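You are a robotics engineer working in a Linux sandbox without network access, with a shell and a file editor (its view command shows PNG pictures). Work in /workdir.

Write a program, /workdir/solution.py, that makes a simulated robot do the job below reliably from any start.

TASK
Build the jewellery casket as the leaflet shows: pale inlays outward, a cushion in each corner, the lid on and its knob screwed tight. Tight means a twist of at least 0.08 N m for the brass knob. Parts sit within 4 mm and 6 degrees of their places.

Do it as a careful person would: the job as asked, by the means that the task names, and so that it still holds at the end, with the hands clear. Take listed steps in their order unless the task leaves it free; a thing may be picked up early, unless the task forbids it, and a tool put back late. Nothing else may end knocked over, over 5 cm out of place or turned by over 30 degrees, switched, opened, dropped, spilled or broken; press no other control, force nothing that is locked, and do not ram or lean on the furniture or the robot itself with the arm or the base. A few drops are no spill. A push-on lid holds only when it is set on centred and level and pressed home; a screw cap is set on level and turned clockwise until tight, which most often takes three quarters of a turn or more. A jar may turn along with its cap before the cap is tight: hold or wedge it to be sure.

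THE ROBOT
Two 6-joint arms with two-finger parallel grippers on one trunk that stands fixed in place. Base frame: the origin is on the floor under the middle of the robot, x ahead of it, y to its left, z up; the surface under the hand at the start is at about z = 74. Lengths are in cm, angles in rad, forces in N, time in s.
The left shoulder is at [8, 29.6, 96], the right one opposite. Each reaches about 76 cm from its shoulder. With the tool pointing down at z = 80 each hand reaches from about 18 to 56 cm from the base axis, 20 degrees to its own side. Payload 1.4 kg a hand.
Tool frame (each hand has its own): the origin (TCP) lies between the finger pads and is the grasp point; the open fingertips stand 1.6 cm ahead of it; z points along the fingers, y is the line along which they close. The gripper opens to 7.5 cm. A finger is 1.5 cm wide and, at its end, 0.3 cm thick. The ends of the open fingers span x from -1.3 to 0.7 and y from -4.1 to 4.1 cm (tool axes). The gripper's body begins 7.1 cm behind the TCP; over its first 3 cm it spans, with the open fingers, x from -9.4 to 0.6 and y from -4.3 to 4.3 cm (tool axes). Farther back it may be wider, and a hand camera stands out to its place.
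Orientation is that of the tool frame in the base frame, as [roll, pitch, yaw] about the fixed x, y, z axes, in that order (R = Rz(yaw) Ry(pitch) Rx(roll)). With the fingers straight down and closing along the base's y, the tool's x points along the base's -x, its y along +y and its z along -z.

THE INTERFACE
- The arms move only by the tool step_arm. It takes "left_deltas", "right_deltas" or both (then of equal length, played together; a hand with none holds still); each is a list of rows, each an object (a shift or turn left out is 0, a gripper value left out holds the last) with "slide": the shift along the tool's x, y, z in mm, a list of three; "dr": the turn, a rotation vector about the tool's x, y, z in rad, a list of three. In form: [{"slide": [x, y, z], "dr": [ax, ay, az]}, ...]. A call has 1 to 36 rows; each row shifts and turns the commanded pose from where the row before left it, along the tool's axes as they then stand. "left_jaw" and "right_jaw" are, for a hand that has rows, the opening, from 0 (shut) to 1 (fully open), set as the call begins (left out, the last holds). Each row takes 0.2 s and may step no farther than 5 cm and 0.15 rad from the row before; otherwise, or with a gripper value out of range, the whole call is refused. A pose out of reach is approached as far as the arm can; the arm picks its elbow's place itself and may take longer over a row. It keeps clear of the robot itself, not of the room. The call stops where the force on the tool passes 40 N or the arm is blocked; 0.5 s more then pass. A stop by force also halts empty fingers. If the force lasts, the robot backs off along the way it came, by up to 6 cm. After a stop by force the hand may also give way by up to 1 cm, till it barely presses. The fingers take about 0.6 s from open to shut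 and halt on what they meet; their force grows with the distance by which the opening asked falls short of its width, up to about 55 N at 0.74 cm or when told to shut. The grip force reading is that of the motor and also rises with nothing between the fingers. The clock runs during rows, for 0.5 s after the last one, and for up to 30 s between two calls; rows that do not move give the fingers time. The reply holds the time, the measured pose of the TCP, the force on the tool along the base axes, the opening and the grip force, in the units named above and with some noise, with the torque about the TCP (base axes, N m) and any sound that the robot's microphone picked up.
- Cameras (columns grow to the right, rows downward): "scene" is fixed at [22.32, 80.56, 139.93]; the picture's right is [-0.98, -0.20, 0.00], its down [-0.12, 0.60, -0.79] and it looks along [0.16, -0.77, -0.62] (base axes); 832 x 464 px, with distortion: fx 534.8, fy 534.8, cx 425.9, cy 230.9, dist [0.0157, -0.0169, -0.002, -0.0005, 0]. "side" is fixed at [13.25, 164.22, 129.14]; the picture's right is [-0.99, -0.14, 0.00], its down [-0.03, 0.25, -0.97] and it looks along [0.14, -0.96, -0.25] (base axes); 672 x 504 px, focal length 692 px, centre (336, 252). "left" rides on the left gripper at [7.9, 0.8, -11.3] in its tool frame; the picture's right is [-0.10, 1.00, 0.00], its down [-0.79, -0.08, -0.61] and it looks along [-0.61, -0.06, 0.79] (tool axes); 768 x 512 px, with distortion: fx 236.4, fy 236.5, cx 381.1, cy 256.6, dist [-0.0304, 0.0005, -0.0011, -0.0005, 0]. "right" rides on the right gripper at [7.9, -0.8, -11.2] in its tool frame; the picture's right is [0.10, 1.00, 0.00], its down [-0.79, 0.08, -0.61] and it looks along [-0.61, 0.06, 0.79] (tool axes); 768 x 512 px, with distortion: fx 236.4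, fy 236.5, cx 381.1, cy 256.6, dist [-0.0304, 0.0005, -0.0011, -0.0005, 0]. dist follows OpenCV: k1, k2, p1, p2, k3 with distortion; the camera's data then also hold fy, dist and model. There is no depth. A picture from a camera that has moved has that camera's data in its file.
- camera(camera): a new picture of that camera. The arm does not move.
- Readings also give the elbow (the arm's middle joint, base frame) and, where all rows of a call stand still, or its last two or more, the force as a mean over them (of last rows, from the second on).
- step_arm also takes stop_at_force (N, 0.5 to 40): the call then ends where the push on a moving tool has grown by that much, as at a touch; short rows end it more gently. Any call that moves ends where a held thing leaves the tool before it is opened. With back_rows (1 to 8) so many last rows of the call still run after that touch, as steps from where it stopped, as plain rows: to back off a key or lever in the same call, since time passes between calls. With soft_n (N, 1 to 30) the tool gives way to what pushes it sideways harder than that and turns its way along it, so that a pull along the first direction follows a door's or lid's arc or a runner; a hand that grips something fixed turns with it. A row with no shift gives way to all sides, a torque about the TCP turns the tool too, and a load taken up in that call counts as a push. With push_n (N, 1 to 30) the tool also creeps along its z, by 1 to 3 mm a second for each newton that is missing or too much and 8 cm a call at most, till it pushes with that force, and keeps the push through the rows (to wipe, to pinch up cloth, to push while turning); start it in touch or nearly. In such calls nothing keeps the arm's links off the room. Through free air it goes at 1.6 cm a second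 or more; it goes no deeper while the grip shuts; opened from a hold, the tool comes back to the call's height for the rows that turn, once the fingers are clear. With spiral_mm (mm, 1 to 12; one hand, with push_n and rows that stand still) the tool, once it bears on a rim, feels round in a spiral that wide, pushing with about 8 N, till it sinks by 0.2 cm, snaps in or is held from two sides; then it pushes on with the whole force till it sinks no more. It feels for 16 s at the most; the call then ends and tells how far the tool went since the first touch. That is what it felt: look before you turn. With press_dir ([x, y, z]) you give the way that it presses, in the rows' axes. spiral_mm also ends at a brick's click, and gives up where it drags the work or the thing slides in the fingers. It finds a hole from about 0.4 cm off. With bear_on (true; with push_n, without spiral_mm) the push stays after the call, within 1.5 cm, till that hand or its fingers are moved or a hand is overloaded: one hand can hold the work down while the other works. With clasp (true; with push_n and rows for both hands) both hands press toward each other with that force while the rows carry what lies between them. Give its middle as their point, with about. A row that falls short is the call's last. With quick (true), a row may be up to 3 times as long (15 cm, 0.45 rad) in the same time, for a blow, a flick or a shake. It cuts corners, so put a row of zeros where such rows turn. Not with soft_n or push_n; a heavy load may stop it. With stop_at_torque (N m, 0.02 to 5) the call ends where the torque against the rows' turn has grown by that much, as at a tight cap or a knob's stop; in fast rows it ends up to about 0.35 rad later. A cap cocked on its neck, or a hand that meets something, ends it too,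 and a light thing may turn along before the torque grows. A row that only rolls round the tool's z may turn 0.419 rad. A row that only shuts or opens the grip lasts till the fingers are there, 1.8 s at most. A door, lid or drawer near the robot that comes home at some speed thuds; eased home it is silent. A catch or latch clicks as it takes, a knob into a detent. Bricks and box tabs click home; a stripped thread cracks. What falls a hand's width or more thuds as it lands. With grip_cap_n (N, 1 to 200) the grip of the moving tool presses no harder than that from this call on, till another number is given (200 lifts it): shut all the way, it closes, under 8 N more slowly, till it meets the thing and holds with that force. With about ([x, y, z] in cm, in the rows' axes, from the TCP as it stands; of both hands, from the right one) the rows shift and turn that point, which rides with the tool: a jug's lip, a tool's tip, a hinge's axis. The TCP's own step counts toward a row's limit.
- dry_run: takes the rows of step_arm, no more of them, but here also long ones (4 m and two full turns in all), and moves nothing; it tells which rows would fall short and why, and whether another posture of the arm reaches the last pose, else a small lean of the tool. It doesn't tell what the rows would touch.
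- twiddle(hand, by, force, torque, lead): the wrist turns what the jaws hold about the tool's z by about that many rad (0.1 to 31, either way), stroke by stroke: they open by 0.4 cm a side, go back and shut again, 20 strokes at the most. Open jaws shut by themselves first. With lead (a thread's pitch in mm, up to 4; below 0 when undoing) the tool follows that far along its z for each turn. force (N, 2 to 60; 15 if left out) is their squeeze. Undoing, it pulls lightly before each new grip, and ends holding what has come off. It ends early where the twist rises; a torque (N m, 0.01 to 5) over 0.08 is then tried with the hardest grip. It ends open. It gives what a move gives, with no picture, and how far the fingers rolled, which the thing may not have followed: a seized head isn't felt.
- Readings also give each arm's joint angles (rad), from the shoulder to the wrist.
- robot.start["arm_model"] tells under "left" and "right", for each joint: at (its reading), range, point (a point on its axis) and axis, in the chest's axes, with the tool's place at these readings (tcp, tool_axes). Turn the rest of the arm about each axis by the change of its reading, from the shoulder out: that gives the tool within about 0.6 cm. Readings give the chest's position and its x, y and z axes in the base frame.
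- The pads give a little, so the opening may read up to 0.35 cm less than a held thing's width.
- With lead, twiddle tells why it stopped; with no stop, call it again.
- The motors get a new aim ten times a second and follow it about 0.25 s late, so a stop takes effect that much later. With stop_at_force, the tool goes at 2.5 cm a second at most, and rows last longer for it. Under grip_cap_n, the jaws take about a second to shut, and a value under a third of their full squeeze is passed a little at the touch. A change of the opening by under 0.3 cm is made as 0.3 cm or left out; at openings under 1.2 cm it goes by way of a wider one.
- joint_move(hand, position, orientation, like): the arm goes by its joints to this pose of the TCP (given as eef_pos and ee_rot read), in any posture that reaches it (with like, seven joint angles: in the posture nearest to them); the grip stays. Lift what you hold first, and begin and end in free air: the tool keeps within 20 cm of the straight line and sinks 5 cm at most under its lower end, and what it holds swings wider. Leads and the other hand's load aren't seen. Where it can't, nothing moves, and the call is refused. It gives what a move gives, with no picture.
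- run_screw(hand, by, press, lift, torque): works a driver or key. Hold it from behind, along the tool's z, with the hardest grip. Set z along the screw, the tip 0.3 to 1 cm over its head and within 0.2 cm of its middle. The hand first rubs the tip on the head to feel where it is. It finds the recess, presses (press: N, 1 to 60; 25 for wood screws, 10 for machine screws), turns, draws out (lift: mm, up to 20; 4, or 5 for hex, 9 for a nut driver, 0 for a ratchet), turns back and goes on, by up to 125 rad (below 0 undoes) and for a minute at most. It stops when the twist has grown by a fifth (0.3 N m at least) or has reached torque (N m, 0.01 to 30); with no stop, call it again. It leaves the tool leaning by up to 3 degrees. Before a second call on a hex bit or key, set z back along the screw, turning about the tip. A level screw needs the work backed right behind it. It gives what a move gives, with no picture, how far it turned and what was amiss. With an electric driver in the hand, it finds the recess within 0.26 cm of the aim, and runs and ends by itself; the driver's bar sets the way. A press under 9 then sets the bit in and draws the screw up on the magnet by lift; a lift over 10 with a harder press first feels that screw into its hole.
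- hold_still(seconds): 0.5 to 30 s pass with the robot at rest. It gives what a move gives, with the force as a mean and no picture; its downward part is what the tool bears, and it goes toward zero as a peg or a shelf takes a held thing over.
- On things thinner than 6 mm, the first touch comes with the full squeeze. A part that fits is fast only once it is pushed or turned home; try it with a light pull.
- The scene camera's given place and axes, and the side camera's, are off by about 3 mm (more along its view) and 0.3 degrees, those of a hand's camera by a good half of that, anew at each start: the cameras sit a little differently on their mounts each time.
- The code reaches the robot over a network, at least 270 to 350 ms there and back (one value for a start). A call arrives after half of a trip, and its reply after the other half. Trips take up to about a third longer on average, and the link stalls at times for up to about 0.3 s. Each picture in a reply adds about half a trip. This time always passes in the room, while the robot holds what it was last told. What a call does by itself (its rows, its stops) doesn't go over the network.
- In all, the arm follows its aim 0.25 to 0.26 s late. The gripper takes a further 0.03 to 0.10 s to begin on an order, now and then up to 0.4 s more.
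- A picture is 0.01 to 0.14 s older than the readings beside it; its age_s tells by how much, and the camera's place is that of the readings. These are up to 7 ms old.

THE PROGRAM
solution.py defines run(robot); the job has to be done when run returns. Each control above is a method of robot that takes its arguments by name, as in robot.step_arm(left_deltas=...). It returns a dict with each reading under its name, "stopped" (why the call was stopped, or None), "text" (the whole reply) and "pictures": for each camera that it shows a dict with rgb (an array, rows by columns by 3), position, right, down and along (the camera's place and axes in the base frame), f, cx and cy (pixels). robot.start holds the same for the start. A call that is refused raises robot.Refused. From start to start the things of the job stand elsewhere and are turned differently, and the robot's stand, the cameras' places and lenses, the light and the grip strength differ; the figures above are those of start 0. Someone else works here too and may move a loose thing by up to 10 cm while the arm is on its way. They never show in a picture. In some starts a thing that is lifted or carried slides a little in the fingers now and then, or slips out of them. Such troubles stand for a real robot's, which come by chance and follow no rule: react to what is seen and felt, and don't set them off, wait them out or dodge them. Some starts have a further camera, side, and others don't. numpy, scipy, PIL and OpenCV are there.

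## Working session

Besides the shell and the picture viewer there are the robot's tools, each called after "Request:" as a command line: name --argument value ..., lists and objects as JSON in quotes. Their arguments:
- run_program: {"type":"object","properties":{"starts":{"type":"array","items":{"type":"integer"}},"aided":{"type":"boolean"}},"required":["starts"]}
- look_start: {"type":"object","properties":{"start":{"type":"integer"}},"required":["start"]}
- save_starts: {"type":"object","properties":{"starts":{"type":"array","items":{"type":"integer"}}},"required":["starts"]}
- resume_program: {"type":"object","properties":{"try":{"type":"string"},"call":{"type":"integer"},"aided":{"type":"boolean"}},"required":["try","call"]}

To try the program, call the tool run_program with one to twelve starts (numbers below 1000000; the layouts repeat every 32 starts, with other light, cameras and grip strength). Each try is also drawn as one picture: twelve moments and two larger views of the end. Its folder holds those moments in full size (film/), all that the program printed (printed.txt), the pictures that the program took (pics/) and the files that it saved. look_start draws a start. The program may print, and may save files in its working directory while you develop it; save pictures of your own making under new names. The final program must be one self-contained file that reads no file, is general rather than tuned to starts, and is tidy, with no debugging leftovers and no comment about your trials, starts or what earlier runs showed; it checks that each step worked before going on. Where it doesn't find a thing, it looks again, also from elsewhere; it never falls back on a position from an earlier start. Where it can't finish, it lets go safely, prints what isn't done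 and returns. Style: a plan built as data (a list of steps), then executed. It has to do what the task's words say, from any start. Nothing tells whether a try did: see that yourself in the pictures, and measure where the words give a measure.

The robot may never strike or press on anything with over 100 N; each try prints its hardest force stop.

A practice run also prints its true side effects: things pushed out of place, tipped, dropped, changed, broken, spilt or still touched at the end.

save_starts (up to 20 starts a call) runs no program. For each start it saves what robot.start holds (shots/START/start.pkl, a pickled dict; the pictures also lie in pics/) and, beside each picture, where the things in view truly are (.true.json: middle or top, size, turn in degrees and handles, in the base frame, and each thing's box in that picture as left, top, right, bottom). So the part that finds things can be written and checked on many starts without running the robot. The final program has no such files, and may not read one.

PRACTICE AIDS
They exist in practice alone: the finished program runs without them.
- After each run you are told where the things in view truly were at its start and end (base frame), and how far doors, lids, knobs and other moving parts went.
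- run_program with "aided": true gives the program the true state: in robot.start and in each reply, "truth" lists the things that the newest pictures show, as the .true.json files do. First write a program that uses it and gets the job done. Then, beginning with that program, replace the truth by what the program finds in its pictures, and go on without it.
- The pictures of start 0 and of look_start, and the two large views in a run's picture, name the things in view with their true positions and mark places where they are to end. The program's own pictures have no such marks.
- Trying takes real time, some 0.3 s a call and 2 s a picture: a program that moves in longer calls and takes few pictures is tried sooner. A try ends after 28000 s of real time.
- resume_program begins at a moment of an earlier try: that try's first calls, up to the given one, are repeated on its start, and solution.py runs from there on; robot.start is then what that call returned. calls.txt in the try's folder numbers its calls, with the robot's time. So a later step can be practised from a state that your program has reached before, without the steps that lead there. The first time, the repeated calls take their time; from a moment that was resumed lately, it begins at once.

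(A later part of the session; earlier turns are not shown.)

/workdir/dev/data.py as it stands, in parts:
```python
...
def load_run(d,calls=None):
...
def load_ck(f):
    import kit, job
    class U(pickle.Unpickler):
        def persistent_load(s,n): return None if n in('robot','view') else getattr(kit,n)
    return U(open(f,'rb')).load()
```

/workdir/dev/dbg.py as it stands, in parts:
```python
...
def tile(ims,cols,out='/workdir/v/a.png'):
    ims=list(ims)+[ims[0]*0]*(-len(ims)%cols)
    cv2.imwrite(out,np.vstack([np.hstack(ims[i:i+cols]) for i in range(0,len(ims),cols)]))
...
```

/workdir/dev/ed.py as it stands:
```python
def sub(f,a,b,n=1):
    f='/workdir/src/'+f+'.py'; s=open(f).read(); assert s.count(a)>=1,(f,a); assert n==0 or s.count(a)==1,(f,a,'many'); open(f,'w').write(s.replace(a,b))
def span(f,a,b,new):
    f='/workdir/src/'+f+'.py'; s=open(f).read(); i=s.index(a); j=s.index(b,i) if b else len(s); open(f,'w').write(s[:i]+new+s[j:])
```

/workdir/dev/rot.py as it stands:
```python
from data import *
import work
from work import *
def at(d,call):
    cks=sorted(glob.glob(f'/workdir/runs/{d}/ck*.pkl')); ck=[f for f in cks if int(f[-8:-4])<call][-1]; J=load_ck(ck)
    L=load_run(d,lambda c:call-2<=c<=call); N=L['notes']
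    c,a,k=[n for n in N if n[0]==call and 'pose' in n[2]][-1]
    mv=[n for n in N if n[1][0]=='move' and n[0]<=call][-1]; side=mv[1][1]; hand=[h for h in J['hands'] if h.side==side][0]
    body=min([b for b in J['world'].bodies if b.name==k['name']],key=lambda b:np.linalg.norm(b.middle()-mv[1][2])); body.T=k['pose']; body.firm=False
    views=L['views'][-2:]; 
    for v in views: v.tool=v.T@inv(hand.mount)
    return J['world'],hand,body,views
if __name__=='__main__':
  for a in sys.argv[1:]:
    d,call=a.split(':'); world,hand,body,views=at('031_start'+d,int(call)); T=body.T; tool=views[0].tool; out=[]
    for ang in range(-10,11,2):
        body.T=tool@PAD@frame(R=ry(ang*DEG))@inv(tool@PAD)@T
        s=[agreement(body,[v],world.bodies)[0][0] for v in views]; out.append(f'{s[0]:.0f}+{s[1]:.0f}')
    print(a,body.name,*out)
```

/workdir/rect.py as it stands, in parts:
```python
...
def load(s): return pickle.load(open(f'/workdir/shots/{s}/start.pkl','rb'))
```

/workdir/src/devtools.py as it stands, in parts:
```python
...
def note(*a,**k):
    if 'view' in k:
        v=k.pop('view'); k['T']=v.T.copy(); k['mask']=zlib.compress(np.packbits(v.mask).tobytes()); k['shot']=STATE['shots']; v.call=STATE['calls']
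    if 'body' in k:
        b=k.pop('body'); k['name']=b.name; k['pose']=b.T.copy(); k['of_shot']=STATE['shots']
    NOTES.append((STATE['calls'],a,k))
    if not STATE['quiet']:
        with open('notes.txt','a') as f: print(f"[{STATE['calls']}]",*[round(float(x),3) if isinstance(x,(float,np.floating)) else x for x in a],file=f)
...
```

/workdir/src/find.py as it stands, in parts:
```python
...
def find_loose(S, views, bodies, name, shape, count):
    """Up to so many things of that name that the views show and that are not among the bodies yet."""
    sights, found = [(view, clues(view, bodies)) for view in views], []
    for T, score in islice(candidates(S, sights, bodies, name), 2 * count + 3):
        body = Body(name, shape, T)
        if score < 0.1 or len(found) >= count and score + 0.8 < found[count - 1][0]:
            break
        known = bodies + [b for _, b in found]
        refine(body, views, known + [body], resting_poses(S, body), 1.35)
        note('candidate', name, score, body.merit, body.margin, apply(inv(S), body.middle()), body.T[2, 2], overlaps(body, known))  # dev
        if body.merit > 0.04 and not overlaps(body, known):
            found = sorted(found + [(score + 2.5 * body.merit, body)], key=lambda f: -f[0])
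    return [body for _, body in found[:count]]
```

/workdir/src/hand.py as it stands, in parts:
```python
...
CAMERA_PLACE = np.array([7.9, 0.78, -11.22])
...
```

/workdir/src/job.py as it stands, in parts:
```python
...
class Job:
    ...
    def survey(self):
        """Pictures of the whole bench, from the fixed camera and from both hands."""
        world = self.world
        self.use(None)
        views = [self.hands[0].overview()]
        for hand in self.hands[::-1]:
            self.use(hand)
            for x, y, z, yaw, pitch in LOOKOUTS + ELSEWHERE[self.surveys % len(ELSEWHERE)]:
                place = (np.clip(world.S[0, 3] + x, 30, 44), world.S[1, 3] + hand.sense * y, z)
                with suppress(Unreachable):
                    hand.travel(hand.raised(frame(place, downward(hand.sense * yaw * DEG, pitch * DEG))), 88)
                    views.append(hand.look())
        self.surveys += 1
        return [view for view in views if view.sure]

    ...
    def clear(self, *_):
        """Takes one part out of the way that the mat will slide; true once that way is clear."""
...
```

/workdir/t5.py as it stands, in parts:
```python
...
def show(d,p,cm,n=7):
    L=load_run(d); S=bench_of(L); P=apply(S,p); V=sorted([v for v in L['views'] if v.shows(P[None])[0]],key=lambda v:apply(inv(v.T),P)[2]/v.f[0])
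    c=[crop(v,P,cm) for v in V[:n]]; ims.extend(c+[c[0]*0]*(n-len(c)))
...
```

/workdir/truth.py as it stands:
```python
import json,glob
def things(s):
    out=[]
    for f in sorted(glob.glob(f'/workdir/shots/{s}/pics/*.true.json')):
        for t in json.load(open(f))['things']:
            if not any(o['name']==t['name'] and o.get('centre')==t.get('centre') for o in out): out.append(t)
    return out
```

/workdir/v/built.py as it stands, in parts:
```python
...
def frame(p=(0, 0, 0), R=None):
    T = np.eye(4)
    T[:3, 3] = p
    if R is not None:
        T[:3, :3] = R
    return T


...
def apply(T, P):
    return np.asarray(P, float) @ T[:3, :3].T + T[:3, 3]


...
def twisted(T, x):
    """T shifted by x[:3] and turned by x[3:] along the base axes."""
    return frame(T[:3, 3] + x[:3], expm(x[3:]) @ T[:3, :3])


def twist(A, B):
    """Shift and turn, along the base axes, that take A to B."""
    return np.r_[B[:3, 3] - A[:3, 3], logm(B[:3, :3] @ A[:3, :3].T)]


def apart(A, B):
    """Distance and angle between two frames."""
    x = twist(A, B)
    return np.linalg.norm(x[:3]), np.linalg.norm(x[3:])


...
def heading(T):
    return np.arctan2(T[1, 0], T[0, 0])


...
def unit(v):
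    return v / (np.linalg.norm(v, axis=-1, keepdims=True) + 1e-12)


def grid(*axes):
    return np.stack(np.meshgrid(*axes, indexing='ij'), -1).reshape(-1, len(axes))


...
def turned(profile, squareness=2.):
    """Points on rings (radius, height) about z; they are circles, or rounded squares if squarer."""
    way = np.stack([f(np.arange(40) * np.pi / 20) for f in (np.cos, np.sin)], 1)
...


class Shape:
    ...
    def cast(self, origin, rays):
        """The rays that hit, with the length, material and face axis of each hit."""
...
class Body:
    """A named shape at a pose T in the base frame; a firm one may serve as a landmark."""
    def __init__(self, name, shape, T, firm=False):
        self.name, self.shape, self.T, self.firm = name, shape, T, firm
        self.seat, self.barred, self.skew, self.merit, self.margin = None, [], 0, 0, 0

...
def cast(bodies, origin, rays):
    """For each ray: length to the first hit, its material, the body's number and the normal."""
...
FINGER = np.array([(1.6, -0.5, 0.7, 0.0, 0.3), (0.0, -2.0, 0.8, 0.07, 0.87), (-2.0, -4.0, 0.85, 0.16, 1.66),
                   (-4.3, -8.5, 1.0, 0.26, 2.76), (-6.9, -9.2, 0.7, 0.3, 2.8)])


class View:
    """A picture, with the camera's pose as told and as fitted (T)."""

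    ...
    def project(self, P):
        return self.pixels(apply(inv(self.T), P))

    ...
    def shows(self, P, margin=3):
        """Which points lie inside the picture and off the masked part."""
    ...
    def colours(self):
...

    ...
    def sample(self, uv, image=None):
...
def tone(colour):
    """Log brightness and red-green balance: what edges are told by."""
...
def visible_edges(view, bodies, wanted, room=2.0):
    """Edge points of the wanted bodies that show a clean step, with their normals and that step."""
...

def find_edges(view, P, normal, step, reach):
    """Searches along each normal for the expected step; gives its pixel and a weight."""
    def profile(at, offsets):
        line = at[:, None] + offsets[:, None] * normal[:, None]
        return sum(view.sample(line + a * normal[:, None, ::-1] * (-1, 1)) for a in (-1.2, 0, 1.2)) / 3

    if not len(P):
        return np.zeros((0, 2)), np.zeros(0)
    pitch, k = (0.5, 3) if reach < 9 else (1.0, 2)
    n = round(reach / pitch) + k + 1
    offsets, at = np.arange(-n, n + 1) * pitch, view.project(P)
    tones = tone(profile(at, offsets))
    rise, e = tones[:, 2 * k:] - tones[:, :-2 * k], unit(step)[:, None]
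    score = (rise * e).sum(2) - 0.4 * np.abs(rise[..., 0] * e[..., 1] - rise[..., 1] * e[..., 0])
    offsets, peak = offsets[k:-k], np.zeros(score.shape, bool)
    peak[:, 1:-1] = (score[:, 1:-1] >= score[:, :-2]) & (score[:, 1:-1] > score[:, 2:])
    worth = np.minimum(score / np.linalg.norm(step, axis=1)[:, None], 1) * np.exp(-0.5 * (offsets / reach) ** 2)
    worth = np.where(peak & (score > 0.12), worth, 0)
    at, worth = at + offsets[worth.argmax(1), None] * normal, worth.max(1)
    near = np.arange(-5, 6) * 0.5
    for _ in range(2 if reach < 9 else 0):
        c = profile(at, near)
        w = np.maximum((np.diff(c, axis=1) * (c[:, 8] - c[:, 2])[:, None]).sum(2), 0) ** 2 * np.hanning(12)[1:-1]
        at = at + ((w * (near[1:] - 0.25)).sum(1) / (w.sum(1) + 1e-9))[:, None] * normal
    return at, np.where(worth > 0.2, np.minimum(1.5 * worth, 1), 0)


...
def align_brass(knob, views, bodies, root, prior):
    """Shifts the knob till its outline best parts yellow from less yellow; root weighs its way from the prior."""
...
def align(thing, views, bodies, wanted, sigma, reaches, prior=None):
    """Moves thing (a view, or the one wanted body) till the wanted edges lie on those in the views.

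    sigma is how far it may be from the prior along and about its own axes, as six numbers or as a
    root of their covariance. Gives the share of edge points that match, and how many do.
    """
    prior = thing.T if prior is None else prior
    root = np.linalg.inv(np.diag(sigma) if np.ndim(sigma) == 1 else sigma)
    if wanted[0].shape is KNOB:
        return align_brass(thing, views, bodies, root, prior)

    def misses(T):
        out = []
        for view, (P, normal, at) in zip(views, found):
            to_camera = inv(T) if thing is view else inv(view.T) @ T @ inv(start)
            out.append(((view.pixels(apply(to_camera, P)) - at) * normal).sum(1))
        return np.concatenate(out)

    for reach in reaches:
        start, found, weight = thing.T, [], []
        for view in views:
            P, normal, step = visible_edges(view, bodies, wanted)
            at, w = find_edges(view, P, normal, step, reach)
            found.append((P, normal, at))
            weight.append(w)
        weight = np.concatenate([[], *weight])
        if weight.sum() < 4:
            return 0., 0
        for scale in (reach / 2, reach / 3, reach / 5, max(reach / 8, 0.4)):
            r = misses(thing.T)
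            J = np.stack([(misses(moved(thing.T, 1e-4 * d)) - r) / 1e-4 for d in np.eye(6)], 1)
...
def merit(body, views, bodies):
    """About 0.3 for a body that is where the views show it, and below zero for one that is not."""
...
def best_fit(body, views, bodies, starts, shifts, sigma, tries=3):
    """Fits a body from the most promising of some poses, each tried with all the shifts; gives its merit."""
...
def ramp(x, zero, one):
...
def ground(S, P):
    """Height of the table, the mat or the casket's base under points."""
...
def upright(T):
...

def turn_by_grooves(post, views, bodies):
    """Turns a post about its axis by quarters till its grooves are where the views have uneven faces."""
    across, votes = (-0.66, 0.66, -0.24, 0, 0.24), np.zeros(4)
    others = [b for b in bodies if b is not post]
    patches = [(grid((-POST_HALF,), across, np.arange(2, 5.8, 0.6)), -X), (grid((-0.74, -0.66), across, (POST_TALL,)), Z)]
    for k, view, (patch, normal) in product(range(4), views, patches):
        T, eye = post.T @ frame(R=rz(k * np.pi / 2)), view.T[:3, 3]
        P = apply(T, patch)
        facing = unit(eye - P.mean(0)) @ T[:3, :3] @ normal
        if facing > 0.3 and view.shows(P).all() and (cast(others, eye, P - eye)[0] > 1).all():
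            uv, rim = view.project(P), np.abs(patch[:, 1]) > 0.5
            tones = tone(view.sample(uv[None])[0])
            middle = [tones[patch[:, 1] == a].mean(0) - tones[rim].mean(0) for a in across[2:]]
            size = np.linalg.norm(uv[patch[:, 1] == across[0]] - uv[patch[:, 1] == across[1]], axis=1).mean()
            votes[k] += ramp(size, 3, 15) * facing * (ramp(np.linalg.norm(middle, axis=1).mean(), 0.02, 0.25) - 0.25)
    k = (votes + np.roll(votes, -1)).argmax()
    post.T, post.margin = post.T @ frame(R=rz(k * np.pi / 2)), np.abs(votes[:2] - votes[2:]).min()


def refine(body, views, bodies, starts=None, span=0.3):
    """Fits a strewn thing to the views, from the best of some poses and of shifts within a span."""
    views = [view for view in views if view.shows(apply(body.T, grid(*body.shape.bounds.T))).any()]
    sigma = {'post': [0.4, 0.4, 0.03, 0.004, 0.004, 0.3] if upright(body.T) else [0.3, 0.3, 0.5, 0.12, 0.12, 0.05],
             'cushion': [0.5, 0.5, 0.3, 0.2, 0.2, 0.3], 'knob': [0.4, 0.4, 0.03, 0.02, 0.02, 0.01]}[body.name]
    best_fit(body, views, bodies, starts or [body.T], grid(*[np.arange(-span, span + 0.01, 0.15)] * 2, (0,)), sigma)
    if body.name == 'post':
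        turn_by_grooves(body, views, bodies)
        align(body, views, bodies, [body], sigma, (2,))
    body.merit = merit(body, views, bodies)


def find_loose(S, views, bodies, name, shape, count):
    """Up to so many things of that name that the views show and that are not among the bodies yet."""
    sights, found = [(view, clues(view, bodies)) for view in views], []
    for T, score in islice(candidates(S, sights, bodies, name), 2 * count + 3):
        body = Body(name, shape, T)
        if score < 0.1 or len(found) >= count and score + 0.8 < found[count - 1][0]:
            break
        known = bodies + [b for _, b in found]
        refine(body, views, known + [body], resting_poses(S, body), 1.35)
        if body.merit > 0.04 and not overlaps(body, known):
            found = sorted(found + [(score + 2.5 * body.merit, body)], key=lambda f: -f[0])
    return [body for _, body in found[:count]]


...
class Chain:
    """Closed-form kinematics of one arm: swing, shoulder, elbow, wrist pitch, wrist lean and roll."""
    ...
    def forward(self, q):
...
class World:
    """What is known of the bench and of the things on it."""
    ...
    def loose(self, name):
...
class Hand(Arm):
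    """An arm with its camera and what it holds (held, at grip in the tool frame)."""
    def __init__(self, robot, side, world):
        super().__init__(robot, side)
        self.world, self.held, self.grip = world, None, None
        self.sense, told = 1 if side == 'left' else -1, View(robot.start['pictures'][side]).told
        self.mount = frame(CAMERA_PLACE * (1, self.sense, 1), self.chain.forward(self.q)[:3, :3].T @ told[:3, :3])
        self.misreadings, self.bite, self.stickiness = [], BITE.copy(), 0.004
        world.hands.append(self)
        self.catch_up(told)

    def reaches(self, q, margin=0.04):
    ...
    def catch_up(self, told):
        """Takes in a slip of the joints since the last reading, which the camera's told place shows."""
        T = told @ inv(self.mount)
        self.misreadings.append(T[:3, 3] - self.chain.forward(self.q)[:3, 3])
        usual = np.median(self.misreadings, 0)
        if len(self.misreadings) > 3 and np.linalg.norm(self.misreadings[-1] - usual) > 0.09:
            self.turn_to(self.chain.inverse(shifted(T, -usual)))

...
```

View /workdir/v/a.png

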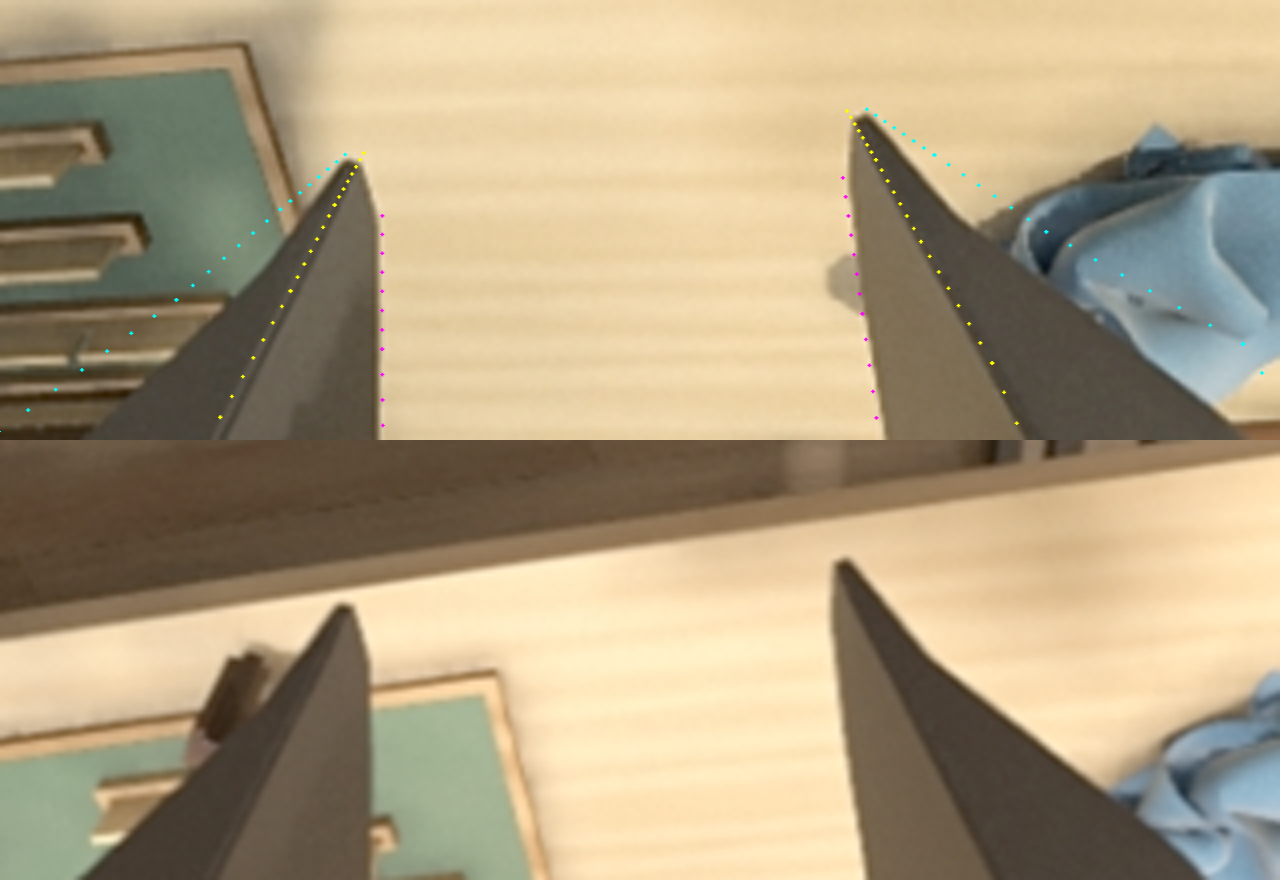

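```bash
cd /workdir/dev; cat > fing3.py <<'E'
from data import *
from scipy.optimize import least_squares
from scipy.sparse import lil_matrix
pics=[]
starts={s:pickle.load(open(f'/workdir/shots/{s}/start.pkl','rb')) for s in range(32)}
for d in glob.glob('/workdir/runs/031_*'): starts[int(d[-4:])]=pickle.load(open(d+'/log.pkl','rb'))['start']
Rs={1:[],-1:[]}
for s,st in starts.items():
    for side,sn in (('left',1),('right',-1)):
        v=View(st['pictures'][side]); ch=Chain(st['arm_model'][side],np.array(st['chest position'])); M=inv(ch.forward(ch.q0))@v.told
        Rs[sn].append(np.r_[M[:3,3],Rotation.from_matrix(M[:3,:3]).as_euler('xyz')/DEG]); v.sn=sn; v.s=s; v.gap=st[side+'_finger_gap']; pics.append(v)
for sn in Rs: print(np.mean(Rs[sn],0).round(3),np.std(Rs[sn],0).round(3))
print('gaps',np.unique([v.gap for v in pics]))
def mount(sn): return frame(CAMERA_PLACE*(1,sn,1),Rotation.from_euler('xyz',(-37.8,0,90+5.6*sn),degrees=True).as_matrix())
def verts(m): return np.array([(-4,m[0],-2),(-0.5,m[1],m[2]),(0.6,m[3],m[2]),(0.6,m[4],m[2]),(0.6,m[5],m[6]),(0.6,m[7],-2)])
NS=(12,3,1,7,10)
def pts(m):
    V=verts(m)+(0,3.75,0); P=np.vstack([a+(b-a)*((np.arange(n)+1)/(n+1))[:,None] for a,b,n in zip(V,V[1:],NS)]); D=np.vstack([np.tile(unit(b-a),(n,1)) for a,b,n in zip(V,V[1:],NS)])
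    return np.vstack([P,P*(1,-1,1)]),np.vstack([D,-D*(1,-1,1)])
m=np.array([0.16,0,1.55,0.02,0.25,0.5,0.1,1.25]); X0=np.zeros((len(pics),6))
def cam(v,x): return twisted(mount(v.sn),x)
for it,reach in enumerate((6,4,3,2,2)):
    P,D=pts(m); obs=[]
    for v,x in zip(pics,X0):
        v.T=cam(v,x); uv=v.project(P); N=unit(v.project(P+.01*D)-uv)[:,::-1]*(1,-1)
        if it==0 and v is pics[0]: print(N[[0,20]])
        at,w=find_edges(v,P,N,np.tile((.6,0.),(len(P),1)),reach); obs.append((N,at,w))
    def res(p):
        P,_=pts(p[:8]); out=[]
        for v,x,(N,at,w) in zip(pics,p[8:].reshape(-1,6),obs):
            v.T=cam(v,x); out+=[((v.project(P)-at)*N).sum(1)*w/.3,x/[.2,.2,.2,.003,.003,.003]]
        return np.concatenate(out)
    n=len(P)+6; S=lil_matrix((n*len(pics),8+6*len(pics))); S[:,:8]=1
    for i in range(len(pics)): S[i*n:(i+1)*n,8+6*i:14+6*i]=1
    r=least_squares(res,np.r_[m,X0.ravel()],jac_sparsity=S,loss='cauchy',f_scale=reach/1.5,x_scale=np.r_[np.ones(8)*.1,np.tile([.1,.1,.1,.003,.003,.003],len(pics))],max_nfev=15); m=r.x[:8]; X0=r.x[8:].reshape(-1,6)
    R=r.fun.reshape(len(pics),-1)[:,:-6]*.3; print(it,m.round(3),'med',np.median(np.abs(R[R!=0])).round(3),'std',(X0.std(0)*MM).round(2),'mean',(X0.mean(0)*MM).round(2))
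print(np.median(R,0).round(2))
for v,x in zip(pics,X0):
    if v.s>2000: v.T=cam(v,x); C=apply(inv(v.T),np.array([0,0,1.])); print(v.s,v.sn,(x*MM).round(1),'pad seen at',(10*(apply(mount(v.sn),C)-(0,0,1))).round(1))
pickle.dump((m,{(v.s,v.sn):x for v,x in zip(pics,X0)}),open('/workdir/v/mounts.pkl','wb'))
E
OMP_NUM_THREADS=1 python fing3.py
```

```text
[  7.894   0.762 -11.147 -37.75   -0.002  95.593] [0.09  0.073 0.024 0.053 0.051 0.047]
[  7.891  -0.784 -11.222 -37.752  -0.003  84.404] [0.056 0.046 0.017 0.053 0.052 0.045]
gaps [7.49 7.5  7.51 7.52]
[[-0.991  0.132]
 [ 0.771 -0.637]]
0 [ 0.202 -0.011  1.593  0.08   0.293  0.562 -0.017  1.06 ] med 0.395 std [0.68 0.71 0.2  0.04 0.04 0.04] mean [ 0.04  0.2   0.02 -0.01  0.   -0.01]
1 [ 0.194 -0.022  1.574  0.064  0.308  0.564 -0.059  1.046] med 0.304 std [0.85 0.77 0.27 0.05 0.05 0.04] mean [ 0.05  0.23  0.03 -0.02  0.   -0.01]
2 [ 0.197 -0.023  1.568  0.058  0.311  0.57  -0.101  1.048] med 0.277 std [0.93 0.79 0.32 0.05 0.06 0.04] mean [ 0.06  0.24  0.03 -0.02  0.   -0.01]
3 [ 0.197 -0.022  1.562  0.049  0.308  0.575 -0.127  1.044] med 0.248 std [0.98 0.79 0.37 0.05 0.06 0.04] mean [ 0.06  0.25  0.04 -0.02  0.   -0.01]
4 [ 0.199 -0.023  1.564  0.05   0.308  0.58  -0.152  1.045] med 0.241 std [1.   0.8  0.41 0.05 0.06 0.04] mean [ 0.06  0.25  0.04 -0.02  0.   -0.01]
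[ 0.1   0.04  0.    0.   -0.05 -0.18 -0.2  -0.2  -0.15  0.    0.12  0.34  0.1   0.   -0.02  0.    0.17  0.08  0.01 -0.03 -0.11 -0.16 -0.21 -0.12  0.03  0.19  0.33  0.4   0.32  0.1  -0.15 -0.39 -0.64
  0.13  0.12  0.07  0.   -0.   -0.09 -0.11 -0.19 -0.1   0.    0.06  0.09  0.    0.    0.    0.    0.1   0.03  0.   -0.03 -0.07 -0.1  -0.14 -0.03  0.08  0.23  0.36  0.42  0.33  0.14 -0.01 -0.35 -0.67]
2026 1 [ 0.1  1.4  0.7 -0.1  0.  -0.1] pad seen at [-0.1 -1.7 -0.7]
2026 -1 [ 0.   0.8 -0.3 -0.1 -0.  -0. ] pad seen at [ 0.  -0.9  0.4]
2037 1 [-0.1  0.1  0.1 -0.  -0.  -0. ] pad seen at [ 0.1 -0.2 -0.1]
2037 -1 [-1.4  1.1 -0.4 -0.1 -0.1 -0.1] pad seen at [ 1.6 -1.4  0.5]
2016 1 [-0.3  2.2 -0.1 -0.1 -0.  -0.1] pad seen at [ 0.4 -2.6  0.1]
2016 -1 [-1.2 -0.   0.2 -0.  -0.1  0. ] pad seen at [ 1.4  0.  -0.1]
2043 1 [-1.5  0.3  0.5 -0.  -0.1 -0. ] pad seen at [ 1.7 -0.4 -0.4]
2043 -1 [ 0.5  1.2 -0.5 -0.1  0.  -0.1] pad seen at [-0.5 -1.5  0.5]
2025 1 [-0.8 -0.   0.4 -0.  -0.  -0. ] pad seen at [ 0.8 -0.1 -0.4]
2025 -1 [-0.3  1.1  0.1 -0.  -0.  -0. ] pad seen at [ 0.4 -1.2 -0.1]
2040 1 [ 0.4 -0.3 -0.5  0.  -0.   0. ] pad seen at [-0.4  0.4  0.5]
2040 -1 [ 1.6 -0.1 -0.  -0.   0.1 -0. ] pad seen at [-1.8  0.  -0.1]
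2017 1 [-0.7 -0.1  0.9 -0.   0.   0. ] pad seen at [ 0.6  0.1 -0.9]
2017 -1 [-0.2  0.7 -0.7 -0.  -0.  -0. ] pad seen at [ 0.3 -0.9  0.8]
2020 1 [ 1.   1.7  0.  -0.1  0.1 -0.1] pad seen at [-1.1 -2.  -0.1]
2020 -1 [-1.2 -0.   0.4  0.  -0.1  0. ] pad seen at [ 1.3  0.  -0.4]
2022 1 [-1.3 -1.1 -0.5  0.1 -0.1  0.1] pad seen at [1.5 1.3 0.6]
2022 -1 [-1.6  0.6  0.2 -0.  -0.1 -0. ] pad seen at [ 1.7 -0.7 -0.1]
2023 1 [-0.4 -0.8 -0.3 -0.  -0.   0. ] pad seen at [0.5 0.8 0.4]
2023 -1 [-0.9  0.5  0.  -0.  -0.1 -0. ] pad seen at [ 1.  -0.6  0.1]
2027 1 [ 1.   0.6  0.3 -0.   0.1 -0. ] pad seen at [-1.1 -0.7 -0.4]
2027 -1 [-0.1 -0.9  0.1  0.  -0.   0. ] pad seen at [ 0.1  1.  -0.1]
2018 1 [ 0.9  0.7  0.7 -0.1  0.1 -0. ] pad seen at [-1.1 -0.9 -0.8]
2018 -1 [-1.1  0.1  0.  -0.  -0.1 -0. ] pad seen at [ 1.2 -0.1  0. ]
```

```bash
cd /workdir; cp -r src v/src_bak_1330; cd dev; cat > e1.py <<'E'
from ed import *
# ---- mount from the fingers
sub('see','''(-4.3, -8.5, 1.0, 0.26, 2.76), (-6.9, -9.2, 0.7, 0.3, 2.8)])
''','''(-4.3, -8.5, 1.0, 0.26, 2.76), (-6.9, -9.2, 0.7, 0.3, 2.8)])
# The outline that a hand's camera sees of a wide open finger: up the pad's far edge, round the tip and down its back.
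FINGER_OUTLINE = np.array([(-4, 3.95, -2), (-0.5, 3.73, 1.56), (0.6, 3.8, 1.56), (0.6, 4.06, 1.56), (0.6, 4.33, -0.15),
                           (0.6, 4.68, -1.6)])
''')
sub('see','''def find_edges(view, P''','''def finger_edges(view):
    """Edge points of both open fingers, with their normals and steps, for a view posed in the tool frame."""
    sides = list(zip(FINGER_OUTLINE, FINGER_OUTLINE[1:], (12, 4, 2, 8, 7)))
    P = np.vstack([np.linspace(a, b, n + 2)[1:-1] for a, b, n in sides])
    D = np.vstack([np.tile(unit(b - a), (n, 1)) for a, b, n in sides])
    P, D = np.vstack([P, P * (1, -1, 1)]), np.vstack([D, D * (-1, 1, -1)])
    return P, unit(view.project(P + 0.01 * D) - view.project(P))[:, ::-1] * (1, -1), np.tile((0.6, 0.), (len(P), 1))


def find_edges(view, P''')
sub('see','''    root = np.linalg.inv(np.diag(sigma) if np.ndim(sigma) == 1 else sigma)
    if wanted[0].shape is KNOB:
        return align_brass(thing, views, bodies, root, prior)

''','''    root = np.linalg.inv(np.diag(sigma) if np.ndim(sigma) == 1 else sigma)
    if wanted[0].shape is KNOB:
        return align_brass(thing, views, bodies, root, prior)
    return align_edges(thing, views, lambda view: visible_edges(view, bodies, wanted), root, reaches, prior)


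def align_edges(thing, views, edges, root, reaches, prior):
    """Does the work of align, given a function that tells the edges that a view should show."""
''')
sub('see','''            P, normal, step = visible_edges(view, bodies, wanted)
            at, w''','''            P, normal, step = edges(view)
            at, w''')
sub('hand','''        self.sense, told = 1 if side == 'left' else -1, View(robot.start['pictures'][side]).told
        self.mount = frame(CAMERA_PLACE * (1, self.sense, 1), self.chain.forward(self.q)[:3, :3].T @ told[:3, :3])
        self.misreadings, self.bite, self.stickiness = [], BITE.copy(), 0.004
        world.hands.append(self)
        self.catch_up(told)
''','''        self.sense, picture = 1 if side == 'left' else -1, robot.start['pictures'][side]
        told = View(picture).told
        self.told_mount = frame(CAMERA_PLACE * (1, self.sense, 1), self.chain.forward(self.q)[:3, :3].T @ told[:3, :3])
        self.mount, self.open_pictures = self.told_mount, []
        self.misreadings, self.bite, self.stickiness = [], BITE.copy(), 0.004
        world.hands.append(self)
        self.catch_up(told)
        self.fit_mount(picture)

    def fit_mount(self, picture):
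        """Finds how the camera truly sits from the open fingers, which stay sharp in the mean of the first pictures."""
        if self.gap > 7.4 and len(self.open_pictures) < 5:
            self.open_pictures.append(picture['rgb'])
            view = View({**picture, 'rgb': np.mean(self.open_pictures, 0)})
            view.T, root = self.told_mount, np.diag(np.repeat([1 / 0.15, 1 / 0.003], 3))
            share, _ = align_edges(view, [view], finger_edges, root, (7, 5, 3, 2), self.told_mount)
            if share > 0.5:
                self.mount = view.T
            note('mount', self.side, share, twist(self.told_mount, view.T) * MM)  # dev
''')
sub('hand','T = told @ inv(self.mount)','T = told @ inv(self.told_mount)')
sub('hand','''        world = self.world
        view = View(self.robot.camera(camera=self.side)['pictures'][self.side])
        self.catch_up(view.told)
''','''        world, picture = self.world, self.robot.camera(camera=self.side)['pictures'][self.side]
        view = View(picture)
        self.catch_up(view.told)
        self.fit_mount(picture)
''')
E
python e1.py; cat > fing4.py <<'E'
from data import *
m,ref=pickle.load(open('/workdir/v/mounts.pkl','rb'))
for d in sorted(glob.glob('/workdir/runs/031_*')):
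    s=int(d[-4:]); L=load_run(os.path.basename(d),lambda c:c<36)
    class R: start=L['start']
    W=World(np.eye(4))
    for side in ('left','right'):
        NOTES.clear(); h=Hand(R,side,W)
        for v in L['views']:
            if v.what[0]=='look' and v.what[1]==side: h.fit_mount({**L['start']['pictures'][side],'rgb':v.rgb})
        ms=[n[1] for n in NOTES if n[1][0]=='mount']
        def pad(x): return (10*(apply(h.told_mount@inv(twisted(h.told_mount,x/MM)),np.array([0,0,1.]))-(0,0,1))).round(1)
        print(s,side[0],len(ms),round(ms[0][2],2),round(ms[-1][2],2),pad(ms[0][3]),pad(ms[-1][3]),'ref',pad(ref[s,h.sense]*MM))
E
python fing4.py
```

```text
2016 l 5 0.92 1.0 [ 0.1 -2.6  0.3] [ 0.1 -2.5  0.4] ref [ 0.4 -2.6  0.1]
2016 r 5 0.91 1.0 [ 1.3  0.  -0.5] [ 1.3  0.  -0.5] ref [ 1.4  0.  -0.1]
2017 l 5 1.0 1.0 [ 1.1  0.1 -1.8] [ 1.1  0.1 -1.8] ref [ 0.6  0.1 -0.9]
2017 r 5 0.94 0.91 [ 0.2 -0.9  2.4] [ 0.2 -0.9  2.3] ref [ 0.3 -0.9  0.8]
2018 l 5 0.7 1.0 [-0.7 -0.9 -1.8] [-0.6 -0.8 -2. ] ref [-1.1 -0.9 -0.8]
2018 r 5 0.89 1.0 [ 1.4 -0.2  0.1] [ 1.3 -0.2  0.1] ref [ 1.2 -0.1  0. ]
2020 l 5 0.97 1.0 [-1.3 -2.   0.2] [-1.3 -2.   0.2] ref [-1.1 -2.  -0.1]
2020 r 5 0.82 1.0 [ 1.4 -0.  -1.9] [ 1.4 -0.  -2. ] ref [ 1.3  0.  -0.4]
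2022 l 5 0.88 1.0 [1.5 1.5 0.7] [1.5 1.5 0.7] ref [1.5 1.3 0.6]
2022 r 5 0.74 0.94 [ 1.8 -0.6 -0.6] [ 1.8 -0.6 -0.6] ref [ 1.7 -0.7 -0.1]
2023 l 5 1.0 1.0 [0.5 0.7 0.9] [0.4 0.7 1.1] ref [0.5 0.8 0.4]
2023 r 5 0.5 0.98 [ 1.5 -0.9 -0.1] [ 1.5 -1.  -0.3] ref [ 1.  -0.6  0.1]
2025 l 5 0.94 1.0 [ 0.9 -0.1 -1.2] [ 0.9 -0.1 -1.5] ref [ 0.8 -0.1 -0.4]
2025 r 5 0.91 0.94 [ 0.3 -1.4 -0.2] [ 0.3 -1.4 -0.3] ref [ 0.4 -1.2 -0.1]
2026 l 5 0.97 1.0 [ 0.  -1.7 -1.3] [-0.  -1.8 -1.2] ref [-0.1 -1.7 -0.7]
2026 r 5 0.91 1.0 [-0.1 -1.1  0.8] [-0.1 -1.1  0.9] ref [ 0.  -0.9  0.4]
2027 l 5 0.92 1.0 [-1.2 -0.4 -0.3] [-1.2 -0.5 -0.5] ref [-1.1 -0.7 -0.4]
2027 r 5 0.98 0.97 [-0.   1.2 -0.1] [-0.   1.2  0. ] ref [ 0.1  1.  -0.1]
2037 l 5 0.83 1.0 [-0.   0.  -0.3] [-0.1 -0.  -0.4] ref [ 0.1 -0.2 -0.1]
2037 r 5 0.64 0.92 [ 1.5 -1.3  0.1] [ 1.5 -1.3  0.1] ref [ 1.6 -1.4  0.5]
2040 l 5 0.86 1.0 [-0.6  0.6  2.6] [-0.7  0.6  2.7] ref [-0.4  0.4  0.5]
2040 r 5 0.94 0.95 [-1.8  0.1  0.6] [-1.8  0.1  0.6] ref [-1.8  0.  -0.1]
2043 l 5 0.97 1.0 [ 2.3 -0.5 -2.6] [ 2.2 -0.5 -2.6] ref [ 1.7 -0.4 -0.4]
2043 r 5 0.74 0.95 [-1.  -1.3  2.7] [-1.1 -1.3  2.8] ref [-0.5 -1.5  0.5]
```

```bash
cd /workdir/dev; cat > e2.py <<'E'
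from ed import *
# ---- grooves summed over views
sub('solid','self.seat, self.barred, self.skew, self.merit, self.margin = None, [], 0, 0, 0','self.seat, self.barred, self.skew, self.merit, self.grooves = None, [], 0, 0, np.zeros(3)')
span('find','def turn_by_grooves','def find_loose','''def turn_by_grooves(post, views, bodies, evidence):
    """Turns a post about its axis by quarters till its grooves are where the views have uneven faces.

    The evidence from earlier views is a vector toward the grooved faces; the post keeps the sum in its own frame.
    """
    across, others = (-0.66, 0.66, -0.24, 0, 0.24), [b for b in bodies if b is not post]
    patches = [(grid((-POST_HALF,), across, np.arange(2, 5.8, 0.6)), -X), (grid((-0.74, -0.66), across, (POST_TALL,)), Z)]
    turns = [post.T @ frame(R=rz(k * np.pi / 2)) for k in range(4)]
    for T, view, (patch, normal) in product(turns, views, patches):
        P, eye = apply(T, patch), view.T[:3, 3]
        facing = unit(eye - P.mean(0)) @ T[:3, :3] @ normal
        if facing > 0.2 and view.shows(P).all() and (cast(others, eye, P - eye)[0] > 1).all():
            uv, rim = view.project(P), np.abs(patch[:, 1]) > 0.5
            tones = tone(view.sample(uv[None])[0])
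            middle = [tones[patch[:, 1] == a].mean(0) - tones[rim].mean(0) for a in across[2:]]
            size = np.linalg.norm(uv[patch[:, 1] == across[0]] - uv[patch[:, 1] == across[1]], axis=1).mean()
            uneven = ramp(np.linalg.norm(middle, axis=1).mean(), 0.02, 0.25) - 0.25
            evidence = evidence - ramp(size, 3, 15) * facing * uneven * T[:3, 0]
    post.T = min(turns, key=lambda T: evidence @ T[:3, :2] @ (1, 1))
    post.grooves = (evidence @ post.T[:3, :3]).clip(-1, 0) * (1, 1, 0)


def find_button(view, cushion, bodies, reach=1.0):
    """Where a view has the brass button in the plane of a cushion's top, in the cushion's frame; or None."""
    top = grid(*[np.arange(-reach, reach + 0.01, 0.05)] * 2, (CUSHION_TALL + 0.1,))
    rings = turned([(0.08, 0), (0.17, 0), (0.62, 0)])[::5]
    P, eye = apply(cushion.T, top), view.T[:3, 3]
    top = top[view.shows(P) & (cast([b for b in bodies if b is not cushion], eye, P - eye)[0] > 1)]
    if not len(top):
        return None
    red, green, _ = np.moveaxis(np.log(view.sample(view.project(apply(cushion.T, top[:, None] + rings))) + 8), -1, 0)
    inner, outer = (green - red)[:, :16].mean(1), np.sort(green - red, 1, kind='stable')[:, :0], 
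    return top


def refine(body, views, bodies, starts=None, span=0.3):
    """Fits a strewn thing to the views, from the best of some poses and of shifts within a span."""
    views = [view for view in views if view.shows(apply(body.T, grid(*body.shape.bounds.T))).any()]
    sigma = {'post': [0.4, 0.4, 0.03, 0.004, 0.004, 0.3] if upright(body.T) else [0.3, 0.3, 0.5, 0.12, 0.12, 0.05],
             'cushion': [0.5, 0.5, 0.3, 0.2, 0.2, 0.3], 'knob': [0.4, 0.4, 0.03, 0.02, 0.02, 0.01]}[body.name]
    evidence = body.T[:3, :3] @ body.grooves
    best_fit(body, views, bodies, starts or [body.T], grid(*[np.arange(-span, span + 0.01, 0.15)] * 2, (0,)), sigma)
    if body.name == 'post':
        turn_by_grooves(body, views, bodies, evidence)
        align(body, views, bodies, [body], sigma, (2,))
    if body.name == 'cushion':
        levels = ground(next(b.T for b in bodies if b.name == 'bench'), apply(body.T, turned([(1.9, 0)])))
        if levels.min() == levels.max():
            body.T = frame((*body.middle()[:2], levels[0]), rz(heading(body.T)))
            align(body, views, bodies, [body], [0.5, 0.5, 0.01, 0.003, 0.003, 0.3], (3, 2))
    body.merit = merit(body, views, bodies)


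''')
span('find','    red, green, _ = np.moveaxis(np.log(view.sample','\n\ndef refine','''    colours = np.log(view.sample(view.project(apply(cushion.T, top[:, None] + rings))) + 8)
    pallor = colours[..., 1] - colours[..., 0]
    contrast = pallor[:, :16].mean(1) - np.sort(pallor[:, 16:], 1)[:, -2]
    weight = (contrast - 0.6 * contrast.max()).clip(0) * (np.linalg.norm(top - top[contrast.argmax()], axis=1) < 0.4)
    note('button', contrast.max(), 10 * top[contrast.argmax(), :2])  # dev
    return weight @ top * (1, 1, 0) / weight.sum() if contrast.max() > 0.2 else None
''')
sub('find',"body.merit, body.margin, apply","body.merit, body.grooves, apply")
E
python e2.py; cat > but.py <<'E'
from rot import *
STATE['quiet']=True
ims=[]
for d in sorted(glob.glob('/workdir/runs/031_*')):
    d=os.path.basename(d); N=pickle.load(open(f'/workdir/runs/{d}/log.pkl','rb'))['notes']
    want=[(c,a,k) for c,a,k in N if k.get('name')=='cushion' and a[0] in sys.argv[1:]]
    if not want: continue
    L=load_run(d,lambda c:any(0<=w[0]-c<=1 for w in want)); out=[]
    for c,a,k in want:
        v=[v for v in L['views'] if v.k['shot']<=k['of_shot'] and v.what[0]=='look'][-1]; b=Body('cushion',CUSHION,k['pose']); NOTES.clear()
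        p=find_button(v,b,[b]); out.append(f"{c}:{NOTES[-1][1][1]:.2f}"+('' if p is None else f"({p[0]*10:.1f},{p[1]*10:.1f})") if NOTES else f'{c}:hid')
    print(d[-4:],*out)
E
python but.py inspect; echo; python but.py heldpose; echo; python but.py leftpose
```

```text
2017 231:0.69(0.3,0.8) 234:0.64(0.3,0.3) 575:0.68(-0.1,0.7) 578:0.64(-0.3,1.3) 607:0.72(-2.8,-0.1) 610:0.64(-2.7,-0.1) 637:0.70(-1.2,-0.2) 640:0.70(0.2,-0.1) 671:0.68(0.0,0.3) 674:0.68(1.1,0.2)
2018 179:0.74(-0.4,-1.4) 182:0.69(0.0,-0.4) 211:0.73(0.5,-0.6) 214:0.67(0.2,-0.2) 243:0.65(0.1,0.7) 246:0.69(-0.7,-0.2) 997:0.62(0.5,0.1) 1000:0.61(0.6,-2.6) 1028:0.60(-0.0,-0.0) 1031:0.67(-1.5,0.0) 1062:0.70(0.3,0.5) 1065:0.67(-0.0,0.5) 1077:0.67(-2.6,-0.2) 1083:0.70(-0.3,1.6) 1086:0.68(0.1,-1.2) 1113:0.62(-0.8,0.0) 1116:0.65(-0.2,1.9)
2020 1489:0.71(-1.3,-0.1) 1492:0.65(0.0,0.1)
2022 1059:0.71(0.2,-0.3) 1062:0.69(0.4,-0.9) 1092:0.67(0.2,0.4) 1095:0.60(-0.1,0.3) 1127:0.68(-1.1,0.1) 1130:0.68(-0.0,-0.3) 1157:0.69(0.9,0.5) 1160:0.66(-0.2,0.6)
2025 1177:0.69(-1.7,-0.4) 1180:0.68(-1.3,-0.1) 1206:0.62(0.3,-0.2) 1209:0.58(-0.4,2.0) 1240:0.64(-0.7,-0.9) 1243:0.01 1273:0.68(-0.7,1.2) 1276:0.66(-0.5,-0.0)
2026 284:0.62(-1.9,-0.0) 287:0.63(-2.0,0.2) 315:0.60(-1.3,0.4) 318:0.58(-2.5,0.1) 1188:0.60(-0.4,-1.3) 1191:0.56(0.4,3.5) 1200:0.63(0.1,-1.9) 1203:0.62(0.0,-2.8) 1247:0.67(0.3,0.1) 1250:0.59(2.9,-0.2) 1286:0.61(-2.8,-0.1) 1289:0.63(-4.3,-0.8) 1323:0.64(-1.0,0.0) 1326:0.67(0.1,-0.4)
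2027 241:0.71(-1.8,-0.8) 244:0.63(-0.8,-0.1) 272:0.65(-0.9,0.6) 275:0.04 313:0.65(-0.7,0.2) 316:0.61(-1.0,-0.4) 1015:0.68(-1.6,0.2) 1018:0.67(-2.3,-0.6) 1049:0.68(-0.2,0.2) 1052:0.65(1.3,0.2) 1082:0.68(-1.3,0.4) 1085:0.68(0.2,-0.5) 1113:0.70(0.3,0.9) 1116:0.59(1.2,0.0)
2037 349:0.64(0.3,-0.6) 352:0.66(1.1,-0.6) 381:0.61(-1.9,0.4) 384:0.59(-2.0,0.8) 1177:0.68(-0.1,0.3) 1180:0.62(0.2,-2.2) 1210:0.67(-1.3,-0.2) 1213:0.64(-0.1,-0.3) 1243:0.71(0.6,1.5) 1246:0.63(0.2,1.9) 1277:0.70(-1.3,0.0) 1280:0.69(-1.7,-0.1)

2017 242:0.53(-0.1,0.4) 246:0.61(-0.2,0.9) 587:0.53(-0.0,1.3) 591:0.61(-0.5,-1.6) 619:0.59(-2.6,-0.4) 623:0.57(3.3,0.0) 649:0.58(-0.0,-0.5) 653:0.64(0.1,-0.7) 684:0.54(1.7,-0.4) 688:0.55(1.9,-0.2)
2018 193:0.57(0.5,-0.9) 197:0.58(-0.1,-0.5) 225:0.63(0.1,-0.6) 229:0.64(-0.1,0.2) 258:0.61(-0.4,0.5) 262:0.66(-1.8,0.6) 1008:0.55(-0.1,-3.3) 1012:0.57(-0.1,-3.0) 1042:0.63(-1.7,-0.2) 1046:0.59(-2.3,-0.1) 1094:0.51(0.1,-0.5) 1098:0.59(-0.2,-3.6) 1124:0.52(-0.4,1.5) 1128:0.26(-0.3,10.0)
2020 1500:0.63(-0.8,-0.5) 1504:0.65(-0.5,-0.2)
2022 1072:0.63(-0.3,-0.4) 1076:0.63(-1.2,-1.2) 1106:0.55(-0.7,1.7) 1110:0.59(-0.4,2.0) 1138:0.59(0.6,-0.6) 1142:0.57(0.6,-0.4) 1170:0.58(1.5,1.5) 1174:0.65(0.7,-3.7)
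2025 1189:0.59(-1.3,-0.5) 1193:0.52(-0.5,-0.7) 1220:0.60(-0.6,1.8) 1224:0.69(-0.9,1.6) 1254:0.55(-1.6,-2.6) 1258:0.59(-1.2,-4.2) 1286:0.57(-1.8,-0.1) 1290:0.55(-2.1,-0.9)
2026 297:0.57(-3.0,-0.3) 301:0.59(-2.0,-0.3) 327:0.64(-2.6,-1.3) 331:0.60(-2.5,-1.0) 1214:0.54(-0.5,-3.5) 1218:0.59(0.1,-2.6) 1267:0.55(1.0,-0.8) 1271:0.59(4.0,-0.7) 1297:0.61(-4.5,-1.2) 1301:0.59(-4.8,-1.2) 1338:0.58(-0.4,-0.7) 1342:0.63(-1.5,-0.3)
2027 252:0.58(-0.6,0.3) 256:0.59(-0.7,0.1) 324:0.63(-0.9,0.2) 328:0.63(-1.8,0.3) 1027:0.68(-1.9,-0.3) 1031:0.66(-2.9,0.5) 1061:0.69(2.1,-0.1) 1065:0.57(3.1,-0.5) 1095:0.57(-0.3,0.4) 1099:0.62(-0.1,0.5) 1124:0.62(3.0,0.9) 1128:0.06
2037 361:0.58(0.2,-0.3) 365:0.63(-0.1,-0.6) 393:0.53(-2.2,-0.5) 397:0.65(-2.7,-0.8) 1189:0.60(-0.1,-0.9) 1193:0.61(0.0,-5.4) 1221:0.67(0.7,-1.1) 1225:0.64(-0.3,-0.9) 1254:0.59(0.4,1.7) 1258:0.60(0.0,-0.6) 1289:0.62(-1.9,-1.0) 1293:0.61(-1.1,-1.2)

2017 255:0.70(0.1,0.7) 600:0.62(-1.9,1.5) 632:0.62(1.6,-0.7) 666:0.17 706:0.62(-0.0,-4.4)
2018 206:0.64(-0.3,-0.2) 238:0.70(1.3,0.1) 271:0.70(-0.8,0.3) 1021:0.01 1055:0.62(-0.4,-0.4) 1106:0.62(-1.0,1.1) 1136:0.61(0.1,-0.7)
2020 1513:0.69(-0.9,0.2)
2022 1085:0.61(-0.7,-1.2) 1119:0.59(0.4,-0.2) 1150:0.59(-0.2,0.5) 1182:0.62(2.9,0.6)
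2025 1201:0.68(-0.8,0.6) 1235:0.51(-0.4,-2.4) 1267:0.57(2.5,0.3) 1299:0.03
2026 310:0.64(-0.8,0.2) 355:0.59(0.4,-0.2) 1242:0.04 1281:0.59(1.7,0.6) 1318:0.07 1356:0.66(-1.1,2.2)
2027 267:0.70(-0.2,1.0) 337:0.65(-0.9,0.4) 1042:0.63(-0.3,1.0) 1074:0.04 1107:0.60(-5.9,-4.4) 1139:0.08
2037 374:0.68(-0.2,-1.1) 406:0.70(0.5,-0.1) 1203:0.52(0.5,1.8) 1236:0.57(-0.6,-0.2) 1270:0.63(-3.0,1.1) 1301:0.07
```

```bash
cd /workdir/dev; cat > but2.py <<'E'
from rot import *
rows=[]
for d in sorted(glob.glob('/workdir/runs/031_*'))[1::2]:
    d=os.path.basename(d); N=pickle.load(open(f'/workdir/runs/{d}/log.pkl','rb'))['notes']
    want=[(c,a,k) for c,a,k in N if k.get('name')=='cushion' and a[0]=='inspect']
    if not want: continue
    L=load_run(d,lambda c:any(0<=w[0]-c<=1 for w in want)); out=[]
    for c,a,k in want:
        ck=[f for f in sorted(glob.glob(f'/workdir/runs/{d}/ck*.pkl')) if int(f[-8:-4])<c][-1]; W=load_ck(ck)['world']
        v=[v for v in L['views'] if v.k['shot']<=k['of_shot'] and v.what[0]=='look'][-1]
        b=min(W.loose('cushion'),key=lambda b:apart(b.T,k['pose'])[0]); b.T=k['pose']; b.grooves=np.zeros(3)
        refine(b,[v],W.bodies,span=0.45); p=find_button(v,b,W.bodies)
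        if p is None: continue
        ray=unit(apply(b.T,2.9*Z)-v.T[:3,3])@b.T[:3,:3]; h=unit(ray*(1,1,0))
        out.append(f"{c}:{np.degrees(np.arccos(b.T[2,2])):.0f}d tan{np.hypot(*ray[:2])/-ray[2]:.1f} {p@h*10:.1f},{np.cross(h,p)[2]*10:.1f} m{b.merit:.2f}|")
    print(d[-4:],*out)
E
python but2.py
```

```text
2017 231:15d tan0.2 -0.8,0.4 m0.42| 234:17d tan0.3 -0.4,0.4 m0.41| 575:0d tan0.6 -0.7,-0.2 m0.42| 578:0d tan0.9 -1.0,-0.3 m0.42| 607:0d tan0.6 -0.9,-0.1 m0.42| 610:0d tan0.7 -0.2,-0.0 m0.42| 637:0d tan0.6 -1.0,0.1 m0.42| 640:0d tan0.8 0.3,0.1 m0.42| 671:0d tan0.5 -0.1,0.1 m0.41| 674:0d tan0.6 2.2,-0.7 m0.35|
2020 1489:4d tan0.6 -1.6,0.1 m0.42| 1492:2d tan0.8 0.1,0.1 m0.42|
2026 284:19d tan0.4 -1.9,0.6 m0.42| 287:20d tan0.5 -1.6,0.5 m0.42| 315:0d tan0.6 3.8,-3.2 m0.22| 318:0d tan0.6 2.8,-3.3 m0.19| 1188:0d tan0.8 1.8,0.1 m0.36| 1191:0d tan1.3 5.2,0.7 m0.17| 1200:0d tan1.2 5.4,0.3 m0.26| 1203:0d tan2.6 5.6,-0.0 m0.37| 1247:0d tan0.8 2.0,-0.2 m0.40| 1250:0d tan1.1 8.7,0.2 m0.09| 1286:9d tan1.5 -4.0,-0.1 m0.42| 1289:9d tan1.8 -4.8,-0.6 m0.42| 1323:0d tan0.6 -0.6,-0.0 m0.42| 1326:0d tan0.8 -0.8,-0.3 m0.42|
2037 349:19d tan0.1 0.1,0.6 m0.39| 352:23d tan0.2 -0.3,1.0 m0.42| 381:29d tan0.7 -3.3,0.0 m0.41| 384:31d tan0.6 -2.4,0.2 m0.40| 1177:0d tan0.6 -0.4,-0.5 m0.42| 1180:0d tan0.8 1.6,-0.1 m0.35| 1210:0d tan0.6 -0.4,0.0 m0.42| 1213:0d tan0.7 3.9,-0.1 m0.20| 1243:0d tan0.4 0.1,-1.3 m0.37| 1246:0d tan0.5 -0.3,-1.6 m0.36| 1277:0d tan0.4 -0.9,-0.1 m0.42| 1280:0d tan0.6 0.4,-0.5 m0.42|
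```

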